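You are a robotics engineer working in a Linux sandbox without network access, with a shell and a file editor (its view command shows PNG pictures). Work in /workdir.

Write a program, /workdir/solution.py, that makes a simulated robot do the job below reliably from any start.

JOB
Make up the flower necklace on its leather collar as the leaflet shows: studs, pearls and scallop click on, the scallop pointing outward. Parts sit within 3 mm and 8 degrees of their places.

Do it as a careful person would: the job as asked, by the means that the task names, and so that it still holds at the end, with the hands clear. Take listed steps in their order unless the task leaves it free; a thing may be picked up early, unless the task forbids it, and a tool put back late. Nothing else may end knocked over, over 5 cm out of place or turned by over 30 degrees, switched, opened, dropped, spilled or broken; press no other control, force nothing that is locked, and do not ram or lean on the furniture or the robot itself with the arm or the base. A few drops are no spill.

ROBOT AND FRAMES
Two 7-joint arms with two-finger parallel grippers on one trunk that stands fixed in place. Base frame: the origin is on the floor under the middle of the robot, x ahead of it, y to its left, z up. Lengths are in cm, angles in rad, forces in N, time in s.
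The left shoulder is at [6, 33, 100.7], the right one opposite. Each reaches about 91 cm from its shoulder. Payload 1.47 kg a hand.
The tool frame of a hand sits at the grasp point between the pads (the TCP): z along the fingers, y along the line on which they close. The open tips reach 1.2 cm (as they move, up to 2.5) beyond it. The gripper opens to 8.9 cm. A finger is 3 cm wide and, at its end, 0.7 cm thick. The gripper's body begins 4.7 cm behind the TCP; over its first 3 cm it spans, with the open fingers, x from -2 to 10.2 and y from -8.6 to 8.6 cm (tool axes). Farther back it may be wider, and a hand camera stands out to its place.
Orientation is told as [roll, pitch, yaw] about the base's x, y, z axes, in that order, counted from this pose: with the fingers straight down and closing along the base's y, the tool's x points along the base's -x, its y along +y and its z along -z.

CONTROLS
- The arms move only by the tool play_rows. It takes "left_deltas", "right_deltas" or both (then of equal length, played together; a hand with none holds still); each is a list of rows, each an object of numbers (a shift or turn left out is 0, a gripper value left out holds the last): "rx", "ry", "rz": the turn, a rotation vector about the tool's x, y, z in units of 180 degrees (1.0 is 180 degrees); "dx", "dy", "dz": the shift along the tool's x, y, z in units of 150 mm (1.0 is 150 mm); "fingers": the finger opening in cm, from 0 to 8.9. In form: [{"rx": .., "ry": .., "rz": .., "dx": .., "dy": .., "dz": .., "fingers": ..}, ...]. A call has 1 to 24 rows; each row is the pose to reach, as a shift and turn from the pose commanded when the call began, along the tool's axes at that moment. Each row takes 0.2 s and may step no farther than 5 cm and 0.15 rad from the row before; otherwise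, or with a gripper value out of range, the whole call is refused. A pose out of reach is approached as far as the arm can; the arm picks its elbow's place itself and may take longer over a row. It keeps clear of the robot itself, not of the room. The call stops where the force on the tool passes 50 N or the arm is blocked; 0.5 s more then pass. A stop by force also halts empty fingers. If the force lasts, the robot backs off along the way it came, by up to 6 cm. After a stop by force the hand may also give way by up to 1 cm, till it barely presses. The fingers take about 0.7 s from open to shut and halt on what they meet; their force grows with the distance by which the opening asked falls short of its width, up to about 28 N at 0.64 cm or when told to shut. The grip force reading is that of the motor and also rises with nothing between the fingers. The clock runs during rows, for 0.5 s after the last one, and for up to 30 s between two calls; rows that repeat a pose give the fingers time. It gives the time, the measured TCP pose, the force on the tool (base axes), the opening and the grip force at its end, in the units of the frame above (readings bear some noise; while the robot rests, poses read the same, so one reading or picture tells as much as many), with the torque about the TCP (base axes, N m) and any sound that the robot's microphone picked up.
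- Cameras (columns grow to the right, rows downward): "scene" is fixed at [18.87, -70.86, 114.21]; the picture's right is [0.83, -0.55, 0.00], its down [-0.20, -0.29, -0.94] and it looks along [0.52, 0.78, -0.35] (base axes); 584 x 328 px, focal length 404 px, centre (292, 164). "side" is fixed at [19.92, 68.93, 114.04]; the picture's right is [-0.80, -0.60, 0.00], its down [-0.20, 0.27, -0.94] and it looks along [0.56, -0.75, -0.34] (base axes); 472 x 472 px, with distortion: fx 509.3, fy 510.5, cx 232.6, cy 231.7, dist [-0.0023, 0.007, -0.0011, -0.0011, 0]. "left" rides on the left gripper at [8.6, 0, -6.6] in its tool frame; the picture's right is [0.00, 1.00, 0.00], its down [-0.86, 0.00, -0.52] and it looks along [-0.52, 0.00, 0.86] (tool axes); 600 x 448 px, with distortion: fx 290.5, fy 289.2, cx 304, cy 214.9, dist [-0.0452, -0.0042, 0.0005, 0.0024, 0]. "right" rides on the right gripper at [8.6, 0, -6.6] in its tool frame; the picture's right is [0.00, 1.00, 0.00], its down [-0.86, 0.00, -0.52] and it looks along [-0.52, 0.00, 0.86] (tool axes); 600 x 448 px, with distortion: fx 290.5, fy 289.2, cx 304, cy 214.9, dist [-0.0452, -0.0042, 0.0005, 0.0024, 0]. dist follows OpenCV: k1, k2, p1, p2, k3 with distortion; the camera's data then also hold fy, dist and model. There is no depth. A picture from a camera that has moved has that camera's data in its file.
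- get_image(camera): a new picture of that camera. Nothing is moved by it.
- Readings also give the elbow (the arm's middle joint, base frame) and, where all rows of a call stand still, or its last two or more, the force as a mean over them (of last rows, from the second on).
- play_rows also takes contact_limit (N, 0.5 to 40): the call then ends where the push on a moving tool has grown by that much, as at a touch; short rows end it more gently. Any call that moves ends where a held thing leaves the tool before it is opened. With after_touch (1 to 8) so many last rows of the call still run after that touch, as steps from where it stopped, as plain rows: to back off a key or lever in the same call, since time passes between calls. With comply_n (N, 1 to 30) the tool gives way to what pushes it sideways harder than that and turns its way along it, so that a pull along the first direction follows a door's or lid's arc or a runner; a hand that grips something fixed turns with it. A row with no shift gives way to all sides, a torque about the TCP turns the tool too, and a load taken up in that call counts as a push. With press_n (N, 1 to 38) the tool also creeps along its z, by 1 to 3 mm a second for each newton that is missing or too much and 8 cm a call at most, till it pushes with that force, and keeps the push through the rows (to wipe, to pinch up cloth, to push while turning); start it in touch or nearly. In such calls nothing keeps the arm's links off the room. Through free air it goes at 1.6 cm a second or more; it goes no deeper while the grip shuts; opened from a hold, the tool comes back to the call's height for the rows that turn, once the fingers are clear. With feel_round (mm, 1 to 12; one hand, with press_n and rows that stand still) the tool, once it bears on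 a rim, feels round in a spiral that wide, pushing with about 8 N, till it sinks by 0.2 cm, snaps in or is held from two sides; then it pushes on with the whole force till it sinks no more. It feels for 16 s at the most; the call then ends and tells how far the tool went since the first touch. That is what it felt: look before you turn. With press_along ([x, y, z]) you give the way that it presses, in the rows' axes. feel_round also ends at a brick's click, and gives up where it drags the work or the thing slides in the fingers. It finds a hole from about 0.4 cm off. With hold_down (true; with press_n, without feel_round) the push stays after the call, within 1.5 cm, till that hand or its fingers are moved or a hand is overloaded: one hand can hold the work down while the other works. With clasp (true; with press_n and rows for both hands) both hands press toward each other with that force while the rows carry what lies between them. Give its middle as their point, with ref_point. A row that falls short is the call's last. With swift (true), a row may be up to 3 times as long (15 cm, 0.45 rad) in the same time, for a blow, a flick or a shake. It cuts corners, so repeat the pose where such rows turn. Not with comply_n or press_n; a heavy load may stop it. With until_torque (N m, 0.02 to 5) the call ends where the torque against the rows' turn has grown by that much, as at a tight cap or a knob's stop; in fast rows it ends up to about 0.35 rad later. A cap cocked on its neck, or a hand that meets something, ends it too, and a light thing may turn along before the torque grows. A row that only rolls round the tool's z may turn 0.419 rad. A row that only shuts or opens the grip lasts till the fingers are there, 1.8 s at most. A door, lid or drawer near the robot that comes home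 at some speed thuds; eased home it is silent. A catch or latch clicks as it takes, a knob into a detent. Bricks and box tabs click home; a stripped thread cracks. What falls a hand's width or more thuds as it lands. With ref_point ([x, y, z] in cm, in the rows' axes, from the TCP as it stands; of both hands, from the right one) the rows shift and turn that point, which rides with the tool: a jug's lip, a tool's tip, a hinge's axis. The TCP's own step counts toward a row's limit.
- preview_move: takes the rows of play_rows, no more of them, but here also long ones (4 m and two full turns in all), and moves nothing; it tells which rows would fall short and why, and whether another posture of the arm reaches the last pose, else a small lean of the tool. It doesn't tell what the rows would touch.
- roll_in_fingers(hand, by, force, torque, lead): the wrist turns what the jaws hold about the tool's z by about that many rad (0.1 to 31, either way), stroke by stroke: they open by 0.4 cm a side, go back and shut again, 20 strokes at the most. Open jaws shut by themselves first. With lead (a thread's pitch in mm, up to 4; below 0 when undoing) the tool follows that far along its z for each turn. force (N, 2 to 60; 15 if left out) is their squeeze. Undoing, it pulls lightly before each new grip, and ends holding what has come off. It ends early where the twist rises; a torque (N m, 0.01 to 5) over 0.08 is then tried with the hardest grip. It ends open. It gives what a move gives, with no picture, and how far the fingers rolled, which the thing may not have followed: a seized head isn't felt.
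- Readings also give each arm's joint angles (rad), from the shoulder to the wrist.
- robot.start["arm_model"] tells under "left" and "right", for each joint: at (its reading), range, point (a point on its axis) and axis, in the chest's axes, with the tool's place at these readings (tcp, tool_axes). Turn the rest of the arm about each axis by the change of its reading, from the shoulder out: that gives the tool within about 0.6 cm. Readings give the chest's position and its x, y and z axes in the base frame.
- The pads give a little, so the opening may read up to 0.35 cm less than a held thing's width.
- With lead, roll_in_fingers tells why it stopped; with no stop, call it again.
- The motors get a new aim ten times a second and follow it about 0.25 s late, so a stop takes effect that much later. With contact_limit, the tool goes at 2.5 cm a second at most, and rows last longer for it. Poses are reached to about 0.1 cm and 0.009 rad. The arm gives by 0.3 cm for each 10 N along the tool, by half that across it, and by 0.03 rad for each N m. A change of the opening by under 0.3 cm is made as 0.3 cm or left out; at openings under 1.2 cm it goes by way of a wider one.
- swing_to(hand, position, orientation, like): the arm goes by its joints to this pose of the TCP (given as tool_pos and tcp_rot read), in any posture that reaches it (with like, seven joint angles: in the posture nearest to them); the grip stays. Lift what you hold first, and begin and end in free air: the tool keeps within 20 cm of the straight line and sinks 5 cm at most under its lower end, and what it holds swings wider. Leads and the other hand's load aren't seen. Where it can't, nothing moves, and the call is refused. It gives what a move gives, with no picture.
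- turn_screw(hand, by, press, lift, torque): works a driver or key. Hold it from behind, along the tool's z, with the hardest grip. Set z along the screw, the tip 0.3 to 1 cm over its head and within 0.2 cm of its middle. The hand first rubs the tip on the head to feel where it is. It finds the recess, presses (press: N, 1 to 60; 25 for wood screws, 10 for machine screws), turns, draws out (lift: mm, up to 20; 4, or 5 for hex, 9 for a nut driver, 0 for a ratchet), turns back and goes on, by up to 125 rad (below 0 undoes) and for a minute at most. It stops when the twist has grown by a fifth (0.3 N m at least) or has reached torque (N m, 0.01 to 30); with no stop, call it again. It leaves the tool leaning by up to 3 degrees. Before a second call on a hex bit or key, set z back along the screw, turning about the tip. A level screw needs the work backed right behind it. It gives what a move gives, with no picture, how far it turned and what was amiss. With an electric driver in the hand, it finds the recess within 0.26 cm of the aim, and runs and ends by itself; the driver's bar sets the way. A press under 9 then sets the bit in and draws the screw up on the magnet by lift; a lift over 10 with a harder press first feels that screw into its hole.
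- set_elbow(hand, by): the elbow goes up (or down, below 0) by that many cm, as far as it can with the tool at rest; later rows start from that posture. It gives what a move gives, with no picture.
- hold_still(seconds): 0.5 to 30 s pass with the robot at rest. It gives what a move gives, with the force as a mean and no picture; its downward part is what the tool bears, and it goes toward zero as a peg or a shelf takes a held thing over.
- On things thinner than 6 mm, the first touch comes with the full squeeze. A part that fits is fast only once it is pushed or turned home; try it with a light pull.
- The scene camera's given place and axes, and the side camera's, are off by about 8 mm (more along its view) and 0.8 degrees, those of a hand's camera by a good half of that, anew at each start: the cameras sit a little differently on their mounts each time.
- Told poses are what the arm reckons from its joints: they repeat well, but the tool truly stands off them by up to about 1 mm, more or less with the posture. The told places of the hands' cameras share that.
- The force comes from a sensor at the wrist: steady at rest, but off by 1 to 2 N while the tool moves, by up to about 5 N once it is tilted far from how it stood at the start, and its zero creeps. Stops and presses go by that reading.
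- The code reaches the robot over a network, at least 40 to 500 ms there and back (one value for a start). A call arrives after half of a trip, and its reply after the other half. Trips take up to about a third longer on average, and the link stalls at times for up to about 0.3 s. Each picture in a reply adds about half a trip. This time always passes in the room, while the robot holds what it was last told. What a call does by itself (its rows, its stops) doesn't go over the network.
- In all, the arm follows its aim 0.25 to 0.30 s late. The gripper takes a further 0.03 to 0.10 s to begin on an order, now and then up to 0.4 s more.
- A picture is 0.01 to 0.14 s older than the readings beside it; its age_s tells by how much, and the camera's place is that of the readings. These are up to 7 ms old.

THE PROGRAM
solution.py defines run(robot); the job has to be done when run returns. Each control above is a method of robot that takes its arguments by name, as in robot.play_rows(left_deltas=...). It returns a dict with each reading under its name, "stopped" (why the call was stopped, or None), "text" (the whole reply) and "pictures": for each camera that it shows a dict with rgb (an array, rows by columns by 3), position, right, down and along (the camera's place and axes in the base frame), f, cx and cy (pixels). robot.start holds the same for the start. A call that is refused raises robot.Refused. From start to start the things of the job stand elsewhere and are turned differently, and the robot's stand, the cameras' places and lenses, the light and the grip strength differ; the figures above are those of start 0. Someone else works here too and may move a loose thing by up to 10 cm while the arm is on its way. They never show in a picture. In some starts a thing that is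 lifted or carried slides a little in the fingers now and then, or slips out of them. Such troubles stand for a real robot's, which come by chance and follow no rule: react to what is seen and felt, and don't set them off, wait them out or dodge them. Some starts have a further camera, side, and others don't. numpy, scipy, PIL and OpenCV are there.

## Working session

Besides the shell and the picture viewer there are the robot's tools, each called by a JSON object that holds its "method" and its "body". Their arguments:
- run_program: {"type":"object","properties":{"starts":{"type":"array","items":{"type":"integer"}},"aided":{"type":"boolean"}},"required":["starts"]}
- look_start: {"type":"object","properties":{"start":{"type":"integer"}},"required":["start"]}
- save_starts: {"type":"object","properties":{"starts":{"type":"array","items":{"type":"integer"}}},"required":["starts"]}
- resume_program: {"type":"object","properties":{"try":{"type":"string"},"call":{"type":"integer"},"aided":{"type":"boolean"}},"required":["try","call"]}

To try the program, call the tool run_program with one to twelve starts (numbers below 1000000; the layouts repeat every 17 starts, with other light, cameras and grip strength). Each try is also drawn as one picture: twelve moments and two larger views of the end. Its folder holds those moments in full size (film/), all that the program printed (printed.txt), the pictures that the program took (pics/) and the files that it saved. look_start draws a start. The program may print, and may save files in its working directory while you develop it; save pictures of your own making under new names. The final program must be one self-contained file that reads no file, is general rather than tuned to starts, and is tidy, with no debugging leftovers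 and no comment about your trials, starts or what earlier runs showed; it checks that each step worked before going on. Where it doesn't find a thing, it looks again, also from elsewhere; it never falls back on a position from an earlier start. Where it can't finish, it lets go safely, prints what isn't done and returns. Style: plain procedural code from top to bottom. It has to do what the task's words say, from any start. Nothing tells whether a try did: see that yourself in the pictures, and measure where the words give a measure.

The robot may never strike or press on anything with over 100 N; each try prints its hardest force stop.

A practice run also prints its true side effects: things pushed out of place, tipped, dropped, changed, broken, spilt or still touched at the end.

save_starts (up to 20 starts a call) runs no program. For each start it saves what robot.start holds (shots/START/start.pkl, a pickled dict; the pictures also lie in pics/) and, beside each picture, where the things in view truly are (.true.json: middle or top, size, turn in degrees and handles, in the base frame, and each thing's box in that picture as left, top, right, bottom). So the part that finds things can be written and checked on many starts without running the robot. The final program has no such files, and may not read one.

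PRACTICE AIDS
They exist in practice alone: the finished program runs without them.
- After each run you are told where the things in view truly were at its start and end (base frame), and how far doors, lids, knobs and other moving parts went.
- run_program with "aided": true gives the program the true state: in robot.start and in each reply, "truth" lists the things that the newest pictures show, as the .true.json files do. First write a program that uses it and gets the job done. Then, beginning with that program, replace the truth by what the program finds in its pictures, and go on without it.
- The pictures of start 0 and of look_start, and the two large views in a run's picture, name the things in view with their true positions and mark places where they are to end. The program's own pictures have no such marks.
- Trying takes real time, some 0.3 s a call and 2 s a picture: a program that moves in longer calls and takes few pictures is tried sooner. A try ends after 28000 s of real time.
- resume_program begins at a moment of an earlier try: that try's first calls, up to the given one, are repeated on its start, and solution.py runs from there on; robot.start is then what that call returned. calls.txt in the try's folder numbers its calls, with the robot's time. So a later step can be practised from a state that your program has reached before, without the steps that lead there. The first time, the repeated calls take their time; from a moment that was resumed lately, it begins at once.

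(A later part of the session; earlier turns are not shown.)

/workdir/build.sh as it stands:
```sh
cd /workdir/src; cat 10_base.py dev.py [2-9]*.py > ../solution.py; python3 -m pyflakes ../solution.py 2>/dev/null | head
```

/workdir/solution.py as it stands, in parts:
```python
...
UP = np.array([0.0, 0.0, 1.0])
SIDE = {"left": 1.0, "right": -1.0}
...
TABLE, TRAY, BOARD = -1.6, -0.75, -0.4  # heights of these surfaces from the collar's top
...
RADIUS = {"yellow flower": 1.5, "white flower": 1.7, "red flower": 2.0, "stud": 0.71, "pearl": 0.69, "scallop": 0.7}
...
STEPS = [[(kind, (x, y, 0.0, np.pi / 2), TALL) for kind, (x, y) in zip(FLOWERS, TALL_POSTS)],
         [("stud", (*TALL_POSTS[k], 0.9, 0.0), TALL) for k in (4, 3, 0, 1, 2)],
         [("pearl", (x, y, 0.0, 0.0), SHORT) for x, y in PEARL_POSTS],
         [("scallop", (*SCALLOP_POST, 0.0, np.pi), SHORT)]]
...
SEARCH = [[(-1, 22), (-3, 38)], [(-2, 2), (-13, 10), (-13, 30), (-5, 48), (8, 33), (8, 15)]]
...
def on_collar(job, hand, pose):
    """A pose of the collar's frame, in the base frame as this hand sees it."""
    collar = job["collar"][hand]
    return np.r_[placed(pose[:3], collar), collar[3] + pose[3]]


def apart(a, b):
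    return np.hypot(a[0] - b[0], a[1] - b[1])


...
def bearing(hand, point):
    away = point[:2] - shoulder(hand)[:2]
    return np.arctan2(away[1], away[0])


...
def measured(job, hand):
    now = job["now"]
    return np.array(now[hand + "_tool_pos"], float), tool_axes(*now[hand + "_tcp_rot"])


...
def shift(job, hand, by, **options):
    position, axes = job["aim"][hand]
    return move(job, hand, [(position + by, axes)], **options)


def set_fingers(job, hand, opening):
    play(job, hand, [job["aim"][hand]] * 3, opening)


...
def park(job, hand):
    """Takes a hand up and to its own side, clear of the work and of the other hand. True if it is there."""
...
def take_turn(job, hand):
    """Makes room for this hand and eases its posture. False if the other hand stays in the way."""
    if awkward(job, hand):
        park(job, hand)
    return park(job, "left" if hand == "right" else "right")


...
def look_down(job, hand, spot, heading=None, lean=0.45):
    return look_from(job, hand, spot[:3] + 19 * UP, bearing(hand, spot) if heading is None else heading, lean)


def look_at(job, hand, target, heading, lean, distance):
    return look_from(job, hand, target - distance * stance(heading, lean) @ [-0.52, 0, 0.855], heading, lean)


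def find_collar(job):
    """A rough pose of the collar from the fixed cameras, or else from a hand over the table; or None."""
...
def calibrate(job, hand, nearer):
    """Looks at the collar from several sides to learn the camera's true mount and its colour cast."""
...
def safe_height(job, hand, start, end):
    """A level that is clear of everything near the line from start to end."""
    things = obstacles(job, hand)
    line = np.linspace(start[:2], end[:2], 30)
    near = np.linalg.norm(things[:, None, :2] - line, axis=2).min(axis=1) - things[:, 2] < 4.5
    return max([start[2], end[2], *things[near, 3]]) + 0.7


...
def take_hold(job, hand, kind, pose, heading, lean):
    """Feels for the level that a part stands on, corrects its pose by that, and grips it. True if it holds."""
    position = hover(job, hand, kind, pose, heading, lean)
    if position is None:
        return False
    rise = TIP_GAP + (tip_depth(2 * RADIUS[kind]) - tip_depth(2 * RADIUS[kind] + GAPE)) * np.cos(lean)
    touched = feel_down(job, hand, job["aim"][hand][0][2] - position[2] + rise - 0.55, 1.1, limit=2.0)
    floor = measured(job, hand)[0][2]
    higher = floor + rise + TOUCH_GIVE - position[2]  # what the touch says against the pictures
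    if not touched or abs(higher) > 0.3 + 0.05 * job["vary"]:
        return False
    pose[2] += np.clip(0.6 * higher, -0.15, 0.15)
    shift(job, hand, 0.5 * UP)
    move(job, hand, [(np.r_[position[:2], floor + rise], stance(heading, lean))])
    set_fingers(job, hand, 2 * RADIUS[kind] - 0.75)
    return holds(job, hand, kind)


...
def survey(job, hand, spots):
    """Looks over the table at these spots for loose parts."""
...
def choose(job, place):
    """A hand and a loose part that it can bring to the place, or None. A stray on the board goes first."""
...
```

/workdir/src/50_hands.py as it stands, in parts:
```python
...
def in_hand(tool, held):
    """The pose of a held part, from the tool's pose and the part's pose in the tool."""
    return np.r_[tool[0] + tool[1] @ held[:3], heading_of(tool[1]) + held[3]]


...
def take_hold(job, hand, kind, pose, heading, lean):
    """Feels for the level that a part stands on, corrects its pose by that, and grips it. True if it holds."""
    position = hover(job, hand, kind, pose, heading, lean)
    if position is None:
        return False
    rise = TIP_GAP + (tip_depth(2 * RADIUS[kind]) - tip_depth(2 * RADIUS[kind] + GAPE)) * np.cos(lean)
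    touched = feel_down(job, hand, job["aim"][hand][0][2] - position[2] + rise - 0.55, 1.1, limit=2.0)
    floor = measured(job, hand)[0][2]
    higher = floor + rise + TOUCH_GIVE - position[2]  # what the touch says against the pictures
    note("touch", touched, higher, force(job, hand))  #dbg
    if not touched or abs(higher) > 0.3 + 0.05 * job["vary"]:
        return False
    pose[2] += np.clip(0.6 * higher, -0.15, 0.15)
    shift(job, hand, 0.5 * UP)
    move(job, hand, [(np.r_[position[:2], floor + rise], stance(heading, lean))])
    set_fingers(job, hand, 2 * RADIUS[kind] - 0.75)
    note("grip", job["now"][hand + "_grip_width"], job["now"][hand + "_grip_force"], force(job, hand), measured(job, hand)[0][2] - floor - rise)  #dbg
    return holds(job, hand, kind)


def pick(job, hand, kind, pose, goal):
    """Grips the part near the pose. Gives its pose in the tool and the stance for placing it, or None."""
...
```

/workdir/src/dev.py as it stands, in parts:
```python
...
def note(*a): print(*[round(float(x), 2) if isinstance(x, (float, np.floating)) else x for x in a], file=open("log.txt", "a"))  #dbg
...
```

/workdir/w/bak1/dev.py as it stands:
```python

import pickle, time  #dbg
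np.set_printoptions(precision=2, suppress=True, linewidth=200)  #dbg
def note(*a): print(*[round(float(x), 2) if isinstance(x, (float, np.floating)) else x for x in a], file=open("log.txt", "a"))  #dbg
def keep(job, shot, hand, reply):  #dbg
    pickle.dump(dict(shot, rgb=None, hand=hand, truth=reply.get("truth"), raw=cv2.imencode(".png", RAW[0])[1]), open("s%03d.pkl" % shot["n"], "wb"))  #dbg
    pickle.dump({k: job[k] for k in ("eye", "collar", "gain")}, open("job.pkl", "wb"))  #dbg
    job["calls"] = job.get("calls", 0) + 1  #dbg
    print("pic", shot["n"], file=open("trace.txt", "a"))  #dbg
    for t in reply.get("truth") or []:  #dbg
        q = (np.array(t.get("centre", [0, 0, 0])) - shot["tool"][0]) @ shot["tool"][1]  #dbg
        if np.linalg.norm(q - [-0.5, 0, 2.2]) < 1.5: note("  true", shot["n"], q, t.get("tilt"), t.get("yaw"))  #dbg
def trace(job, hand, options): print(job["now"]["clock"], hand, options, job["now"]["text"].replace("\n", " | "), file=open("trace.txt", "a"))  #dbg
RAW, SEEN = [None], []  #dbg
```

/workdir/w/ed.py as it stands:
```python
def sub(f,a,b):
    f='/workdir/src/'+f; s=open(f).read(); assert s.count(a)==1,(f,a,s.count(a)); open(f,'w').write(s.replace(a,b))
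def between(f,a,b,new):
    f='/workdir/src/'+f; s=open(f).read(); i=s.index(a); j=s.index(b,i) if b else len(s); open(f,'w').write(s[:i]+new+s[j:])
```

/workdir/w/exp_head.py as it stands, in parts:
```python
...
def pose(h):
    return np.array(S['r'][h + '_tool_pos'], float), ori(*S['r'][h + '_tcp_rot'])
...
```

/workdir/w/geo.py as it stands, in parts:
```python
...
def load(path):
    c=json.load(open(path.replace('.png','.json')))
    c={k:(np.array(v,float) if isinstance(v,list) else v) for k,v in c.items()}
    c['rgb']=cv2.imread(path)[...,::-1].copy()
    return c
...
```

View /workdir/w/a.png

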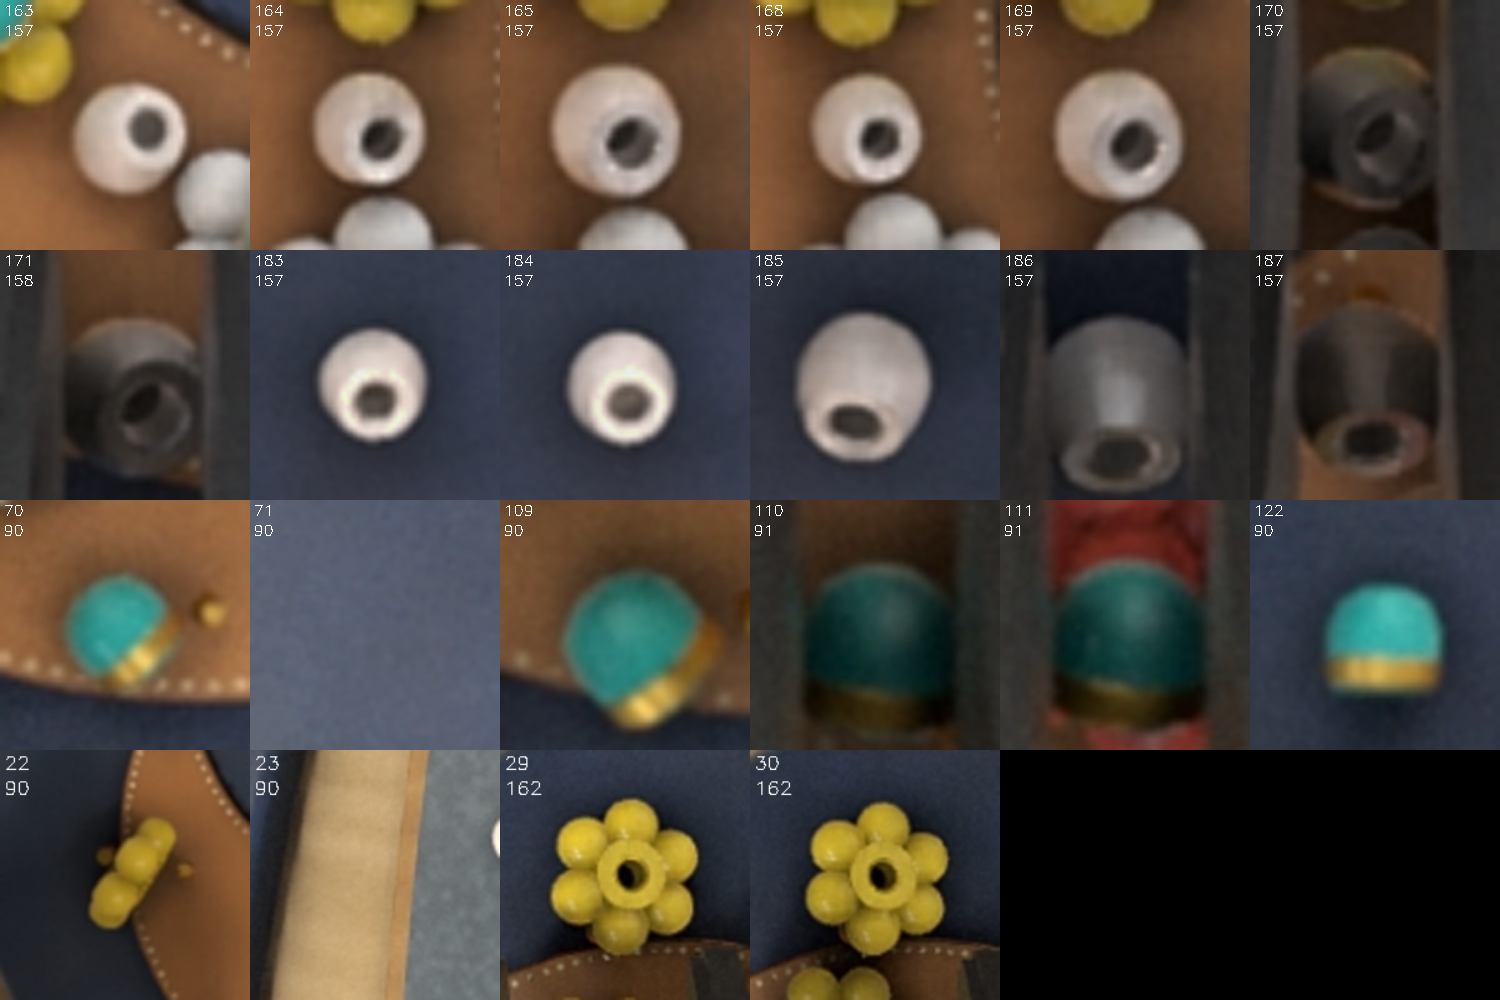

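```bash
cd /workdir; sh build.sh; sed -i 's/    set_fingers(job, hand, 2 \* RADIUS\[kind\] - 0.75)$/    set_fingers(job, hand, max(0.0, 2 * RADIUS[kind] - 1.5))/' solution.py; grep -n "RADIUS\[kind\] - 1.5\|^DROP" solution.py
```

```text
251:DROP = 0.0  #dbg
851:    set_fingers(job, hand, max(0.0, 2 * RADIUS[kind] - 1.5))
```

{"method": "run_program", "body": {"starts": [3102,2018,2020,2021], "aided": true}}

```text
start 3102: the program ran to its end; ended at 697 s after 426 calls; force stops 0; side effects: none; picture: runs/024_start3102/film.png
truly, at the start (base frame, cm): resin flower middle [69.2, 24.9, 75.2], turned -90.0 degrees; resin flower middle [74.4, -26.4, 75.2], turned -77.0 degrees; resin flower middle [62.2, 18.5, 75.2], turned -56.0 degrees; resin flower middle [76.2, 31.3, 75.2], turned -39.0 degrees; resin flower middle [59.5, -38.2, 75.2], turned -26.0 degrees; turquoise stud middle [62.2, 31.3, 75.5], turned -90.0 degrees; turquoise stud middle [69.2, 18.5, 75.5], turned -90.0 degrees; turquoise stud middle [60.4, -25.4, 75.5], turned -94.0 degrees; turquoise stud middle [66.9, -32.3, 75.5], turned -94.0 degrees; turquoise stud middle [73.9, -32.8, 75.5], turned -94.0 degrees; pearl middle [62.2, 24.9, 75.4], turned -90.0 degrees; pearl middle [69.2, 31.3, 75.4], turned -90.0 degrees; pearl middle [76.2, 18.5, 75.4], turned -90.0 degrees; pearl middle [59.9, -31.8, 75.4], turned -94.0 degrees; pearl middle [67.4, -25.9, 75.4], turned -94.0 degrees; pearl middle [73.4, -39.2, 75.4], turned -94.0 degrees
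truly, at the end (base frame, cm): resin flower middle [67.4, -2.9, 76.0], turned -91.0 degrees; resin flower middle [69.1, -7.8, 76.0], turned -92.0 degrees; resin flower middle [69.4, 2.0, 76.0], turned -91.0 degrees; resin flower middle [73.8, 4.6, 76.0], turned -91.0 degrees; resin flower middle [73.3, -10.7, 76.0], turned 32.0 degrees; turquoise stud middle [73.7, 4.6, 77.2], turned -120.0 degrees; turquoise stud middle [69.3, 2.0, 77.2], turned -99.0 degrees; turquoise stud middle [67.4, -2.9, 77.2], turned -74.0 degrees; turquoise stud middle [69.1, -7.9, 77.2], turned -74.0 degrees; turquoise stud middle [73.3, -10.6, 77.2], turned -81.0 degrees; pearl middle [70.0, 5.6, 76.3], turned -24.0 degrees; pearl middle [77.0, 3.7, 76.3], turned -158.0 degrees; pearl middle [65.1, 0.8, 76.3], turned -128.0 degrees; pearl middle [64.9, -6.4, 76.3], turned -51.0 degrees; pearl middle [76.6, -10.0, 76.3], turned -44.0 degrees; pearl middle [69.6, -11.4, 76.3], turned -148.0 degrees
The necklace is made up.

start 2018: the program ran to its end; ended at 791 s after 426 calls; force stops 0; side effects: none; picture: runs/024_start2018/film.png
truly, at the start (base frame, cm): resin flower middle [67.0, 25.6, 75.2], turned -99.0 degrees; resin flower middle [76.7, -29.1, 75.2], turned -76.0 degrees; resin flower middle [59.1, 20.4, 75.2], turned -65.0 degrees; resin flower middle [74.9, 30.9, 75.2], turned -48.0 degrees; resin flower middle [62.0, -41.1, 75.2], turned -25.0 degrees; turquoise stud middle [61.0, 33.0, 75.5], turned -99.0 degrees; turquoise stud middle [66.0, 19.3, 75.5], turned -99.0 degrees; turquoise stud middle [62.7, -28.3, 75.5], turned -93.0 degrees; turquoise stud middle [69.4, -35.1, 75.5], turned -93.0 degrees; turquoise stud middle [76.4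, -35.5, 75.5], turned -93.0 degrees; pearl middle [60.1, 26.7, 75.4], turned -99.0 degrees; pearl middle [68.0, 31.9, 75.4], turned -99.0 degrees; pearl middle [72.9, 18.2, 75.4], turned -99.0 degrees; pearl middle [62.4, -34.7, 75.4], turned -93.0 degrees; pearl middle [69.7, -28.7, 75.4], turned -93.0 degrees; pearl middle [76.0, -41.9, 75.4], turned -93.0 degrees
truly, at the end (base frame, cm): resin flower middle [67.4, -2.9, 76.0], turned -87.0 degrees; resin flower middle [69.2, -7.9, 76.0], turned -91.0 degrees; resin flower middle [69.3, 2.0, 76.0], turned -91.0 degrees; resin flower middle [73.7, 4.5, 76.0], turned -91.0 degrees; resin flower middle [73.4, -10.7, 76.0], turned 29.0 degrees; turquoise stud middle [69.3, 2.0, 77.2], turned -124.0 degrees; turquoise stud middle [73.7, 4.6, 77.2], turned -108.0 degrees; turquoise stud middle [67.4, -2.9, 77.2], turned -82.0 degrees; turquoise stud middle [69.1, -7.9, 77.2], turned -72.0 degrees; turquoise stud middle [73.4, -10.7, 77.2], turned -78.0 degrees; pearl middle [70.0, 5.5, 76.3], turned -32.0 degrees; pearl middle [77.0, 3.7, 76.3], turned -168.0 degrees; pearl middle [65.0, 0.7, 76.3], turned -130.0 degrees; pearl middle [64.9, -6.5, 76.3], turned -42.0 degrees; pearl middle [69.7, -11.5, 76.3], turned -170.0 degrees; pearl middle [76.7, -10.0, 76.3], turned -26.0 degrees
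The necklace is made up.

start 2020: the program ran to its end; ended at 712 s after 429 calls; force stops 0; side effects: none; picture: runs/024_start2020/film.png
truly, at the start (base frame, cm): resin flower middle [67.5, 26.7, 75.2], turned -100.0 degrees; resin flower middle [76.7, -32.8, 75.2], turned -97.0 degrees; resin flower middle [59.4, 21.7, 75.2], turned -66.0 degrees; resin flower middle [75.5, 31.8, 75.2], turned -49.0 degrees; resin flower middle [58.7, -38.7, 75.2], turned -46.0 degrees; turquoise stud middle [61.7, 34.3, 75.5], turned -100.0 degrees; turquoise stud middle [66.3, 20.4, 75.5], turned -100.0 degrees; turquoise stud middle [64.0, -27.1, 75.5], turned -114.0 degrees; turquoise stud middle [67.7, -35.8, 75.5], turned -114.0 degrees; turquoise stud middle [74.1, -38.7, 75.5], turned -114.0 degrees; pearl middle [60.6, 28.0, 75.4], turned -100.0 degrees; pearl middle [68.6, 33.0, 75.4], turned -100.0 degrees; pearl middle [73.2, 19.2, 75.4], turned -100.0 degrees; pearl middle [61.3, -32.9, 75.4], turned -114.0 degrees; pearl middle [70.4, -30.0, 75.4], turned -114.0 degrees; pearl middle [71.5, -44.5, 75.4], turned -114.0 degrees
truly, at the end (base frame, cm): resin flower middle [67.4, -3.0, 76.0], turned -90.0 degrees; resin flower middle [69.2, -8.0, 76.0], turned -90.0 degrees; resin flower middle [69.3, 1.9, 76.0], turned -90.0 degrees; resin flower middle [73.6, 4.6, 76.0], turned -90.0 degrees; resin flower middle [73.4, -10.7, 76.0], turned 33.0 degrees; turquoise stud middle [69.3, 1.9, 77.2], turned -132.0 degrees; turquoise stud middle [73.6, 4.5, 77.2], turned -108.0 degrees; turquoise stud middle [67.4, -3.1, 77.2], turned -99.0 degrees; turquoise stud middle [69.2, -8.0, 77.2], turned -93.0 degrees; turquoise stud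 middle [73.5, -10.7, 77.2], turned -93.0 degrees; pearl middle [65.0, 0.5, 76.3], turned -146.0 degrees; pearl middle [69.9, 5.4, 76.3], turned -49.0 degrees; pearl middle [76.9, 3.7, 76.3], turned 171.0 degrees; pearl middle [65.0, -6.6, 76.3], turned -61.0 degrees; pearl middle [69.8, -11.6, 76.3], turned -173.0 degrees; pearl middle [76.8, -10.0, 76.3], turned -50.0 degrees
The necklace is made up.

start 2021: the program ran to its end; ended at 739 s after 437 calls; force stops 0; side effects: none; picture: runs/024_start2021/film.png
truly, at the start (base frame, cm): resin flower middle [73.5, 29.1, 75.2], turned -65.0 degrees; resin flower middle [75.7, -27.2, 75.2], turned -54.0 degrees; resin flower middle [69.9, 20.3, 75.2], turned -31.0 degrees; resin flower middle [77.2, 37.8, 75.2], turned -14.0 degrees; resin flower middle [66.5, -43.8, 75.2], turned -3.0 degrees; turquoise stud middle [64.5, 31.9, 75.5], turned -65.0 degrees; turquoise stud middle [76.2, 23.3, 75.5], turned -65.0 degrees; turquoise stud middle [62.4, -31.7, 75.5], turned -71.0 degrees; turquoise stud middle [71.1, -35.5, 75.5], turned -71.0 degrees; turquoise stud middle [77.7, -33.3, 75.5], turned -71.0 degrees; pearl middle [67.2, 26.1, 75.4], turned -65.0 degrees; pearl middle [70.8, 34.9, 75.4], turned -65.0 degrees; pearl middle [82.6, 26.2, 75.4], turned -65.0 degrees; pearl middle [64.4, -37.8, 75.4], turned -71.0 degrees; pearl middle [69.0, -29.4, 75.4], turned -71.0 degrees; pearl middle [79.8, -39.3, 75.4], turned -71.0 degrees
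truly, at the end (base frame, cm): resin flower middle [67.5, -3.0, 76.0], turned -90.0 degrees; resin flower middle [69.2, -8.0, 76.0], turned -30.0 degrees; resin flower middle [69.3, 1.9, 76.0], turned -30.0 degrees; resin flower middle [73.7, 4.6, 76.0], turned -90.0 degrees; resin flower middle [73.6, -10.7, 76.0], turned 89.0 degrees; turquoise stud middle [69.3, 1.9, 77.2], turned -89.0 degrees; turquoise stud middle [73.6, 4.6, 77.2], turned -82.0 degrees; turquoise stud middle [69.2, -8.0, 77.2], turned -48.0 degrees; turquoise stud middle [73.5, -10.7, 77.2], turned -57.0 degrees; turquoise stud middle [67.5, -3.0, 77.2], turned -43.0 degrees; pearl middle [65.1, 0.6, 76.3], turned -111.0 degrees; pearl middle [70.0, 5.5, 76.3], turned -6.0 degrees; pearl middle [77.0, 3.8, 76.3], turned -119.0 degrees; pearl middle [69.8, -11.5, 76.3], turned -123.0 degrees; pearl middle [65.0, -6.6, 76.3], turned -19.0 degrees; scallop pendant middle [62.4, -2.9, 76.1], turned -93.0 degrees
The necklace is made up.
```

```bash
cd /workdir; for f in runs/024*/log.txt; do awk -v f=$f '/=====/{k=$2" "$3} /TROUBLE/{print f, k, substr($0,1,90)}' $f; done | cut -c1-150; for r in runs/02[14]_start20{18,20,21} runs/024_start3102 runs/021_start201[0-7]; do echo $r $(grep "line up" $r/log.txt | sed 's/.*slid //' | awk '{printf "%s ",$1}'); done | cut -c6-150
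```

```text
021_start2018 0.03 0.01 0.02 0.01 0.01 0.01 0.01 0.02 0.01 0.01 0.03 0.05 0.19 0.03 0.02 0.0 0.01 0.02 0.01 0.03 0.02
024_start2018 0.02 0.03 0.02 0.03 0.0 0.02 0.03 0.01 0.01 0.02 0.04 0.02 0.02 0.02 0.01 0.03 0.02 0.01 0.01 0.01
021_start2020 0.03 0.0 0.03 0.01 0.02 0.01 0.14 0.02 0.01 0.05 0.04 0.06 0.08 0.03 0.04 0.02 0.01 0.04 0.01 0.01 0.02 0.0
024_start2020 0.03 0.0 0.03 0.0 0.02 0.02 0.06 0.01 0.03 0.01 0.02 0.03 0.03 0.02 0.03 0.02 0.03 0.03 0.04
021_start2021 0.04 0.01 0.04 0.01 0.02 0.01 0.05 0.01 0.01 0.02 0.01 0.02 0.02 0.04 0.02 0.02 0.02 0.01
024_start2021 0.02 0.01 0.04 0.01 0.05 0.03 0.05 0.06 0.01 0.0 0.02 0.01 0.02 0.03 0.02 0.01 0.06 0.03 0.02 0.03 0.03
024_start3102 0.04 0.01 0.03 0.01 0.02 0.01 0.02 0.03 0.02 0.07 0.02 0.02 0.04 0.02 0.03 0.01 0.01 0.01 0.02 0.01 0.04
021_start2010 0.01 0.01 0.01 0.01 0.0 0.01 0.03 0.0 0.01 0.01 0.01 0.01 0.01 0.03 0.03 0.0 0.03 0.01 0.0
021_start2012 0.01 0.0 0.01 0.01 0.01 0.01 0.01 0.02 0.01 0.01 0.0 0.01 0.01 0.01 0.01 0.02 0.02 0.02 0.0
021_start2013 0.03 0.02 0.03 0.02 0.01 0.02 0.02 0.02 0.01 0.01 0.02 0.01 0.01 0.03 0.02 0.01 0.02 0.01 0.01
021_start2014 0.03 0.01 0.01 0.0 0.04 0.01 0.05 0.01 0.01 0.05 0.0 0.03 0.02 0.02 0.02 0.02 0.03 0.01
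021_start2015 0.05 0.01 0.04 0.04 0.01 0.01 0.02 0.02 0.02 0.05 0.04 0.02 0.03 0.03 0.02 0.08 0.0 0.0 0.01 0.01 0.01 0.01
021_start2016 0.01 0.01 0.02 0.0 0.01 0.01 0.02 0.01 0.02 0.02 0.01 0.0 0.04 0.02 0.01 0.01 0.01 0.01 0.01 0.01 0.02
021_start2017 0.04 0.05 0.01 0.03 0.01 0.02 0.02 0.02 0.02 0.01 0.01 0.02 0.03 0.03 0.01 0.01 0.03 0.03 0.01 0.02
```

```bash
cd /workdir/w; python3 - <<'E'
from ed import *
sub('50_hands.py','    set_fingers(job, hand, 2 * RADIUS[kind] - 0.75)\n','    set_fingers(job, hand, max(0.0, 2 * RADIUS[kind] - 1.5))\n')
E
cat > exp_drop.py <<'E'

def make_up(job):
    rng = np.random.default_rng()
    for hand in ("right", "left"):
        park(job, hand)
    job["collar"] = dict.fromkeys(SIDE, find_collar(job))
    for hand in ("right", "left"):
        take_turn(job, hand) and (calibrate(job, hand, 0.0) or calibrate(job, hand, 2.0))
        survey(job, hand, SEARCH[0])
    used = []
    for place in STEPS[2] + STEPS[3] + STEPS[1] + STEPS[0][:3]:
        job["loose"] = [(k, p) for k, p in job["loose"] if not any(apart(p, q) < 1.2 for q in used)]
        choice = choose(job, place)
        if not choice: continue
        hand, loose = choice; kind, pose, post_top = place
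        grasp = pick(job, hand, kind, loose, on_collar(job, hand, pose)) if take_turn(job, hand) else None
        if grasp is None: continue
        held, heading, lean = grasp
        target = on_collar(job, hand, (pose[0], pose[1], post_top + 0.45, 0))[:3]
        start = in_hand(job["aim"][hand], held)
        level = max(safe_height(job, hand, start, target - 0.7 * UP), start[2] + 1.5)
        shift(job, hand, (level - start[2]) * UP, step=1.5)
        p, a = job["aim"][hand]
        way = target - in_hand(job["aim"][hand], held)[:3]; way[2] = 0
        speed = rng.choice([0.6, 1.5, 2.5]); d = np.linalg.norm(way); way /= d
        far = rng.uniform(0.1, 1.0) * d
        shift(job, hand, way * max(0.0, far - 3 * speed), step=2.5)
        before = {tuple(t["centre"]) for t in job["robot"].get_image(camera=hand)["truth"]}
        p, a = job["aim"][hand]
        rows = [dict(zip(("dx", "dy", "dz"), map(float, a.T @ way * speed * (k + 1) / 15)), **({"fingers": 2 * RADIUS[kind] + 0.35} if k >= 1 else {})) for k in range(5)]
        job["now"] = job["robot"].play_rows(**{hand + "_deltas": rows}); job["aim"][hand] = measured(job, hand)
        job["robot"].hold_still(seconds=2)
        spot = np.r_[(p + way * speed * 3)[:2], job["collar"][hand][2] + BOARD]
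        shift(job, hand, 3 * UP)
        look_down(job, hand, spot)
        tr = pickle.load(open("s%03d.pkl" % job["n"], "rb"))["truth"]
        new = [t for t in tr if kind.split()[-1] in t["name"] and tuple(t["centre"]) not in before and not any(apart(t["centre"], q) < 0.3 for q in used)
               and not any(apart(t["centre"], q) < 0.4 for k, q in job["loose"])]
        new.sort(key=lambda t: apart(t["centre"], spot))
        if not new: note("DROP", kind, speed, spot, "LOST"); continue
        t = new[0]; c = np.array(t["centre"]); used.append(c)
        note("DROP", kind, speed, spot, c, "moved", apart(c, spot), "tilt", t.get("tilt"), t.get("yaw"), "pic", job["n"])
        if t.get("tilt", 0) > 5 or rng.random() < 0.3:
            look_down(job, hand, c - 0.65 * UP)
            for twist in (-1.6, 0, 1.6):
                look_at(job, hand, c, bearing(hand, c) + twist, -0.1 if twist else 0.0, 16)
            look_at(job, hand, c, bearing(hand, c), 1.1, 17)
            look_down(job, hand, c - 0.65 * UP)
E
cd ..; sh build.sh; cat w/exp_drop.py >> solution.py
```

```text
(no output)
```

```bash
cd /workdir; sed -i 's/bearing(hand, c), 1.1, 17)/bearing(hand, c), 1.1, 19)/' w/exp_drop.py; sh build.sh; cat w/exp_drop.py >> solution.py
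```

```text
(no output)
```

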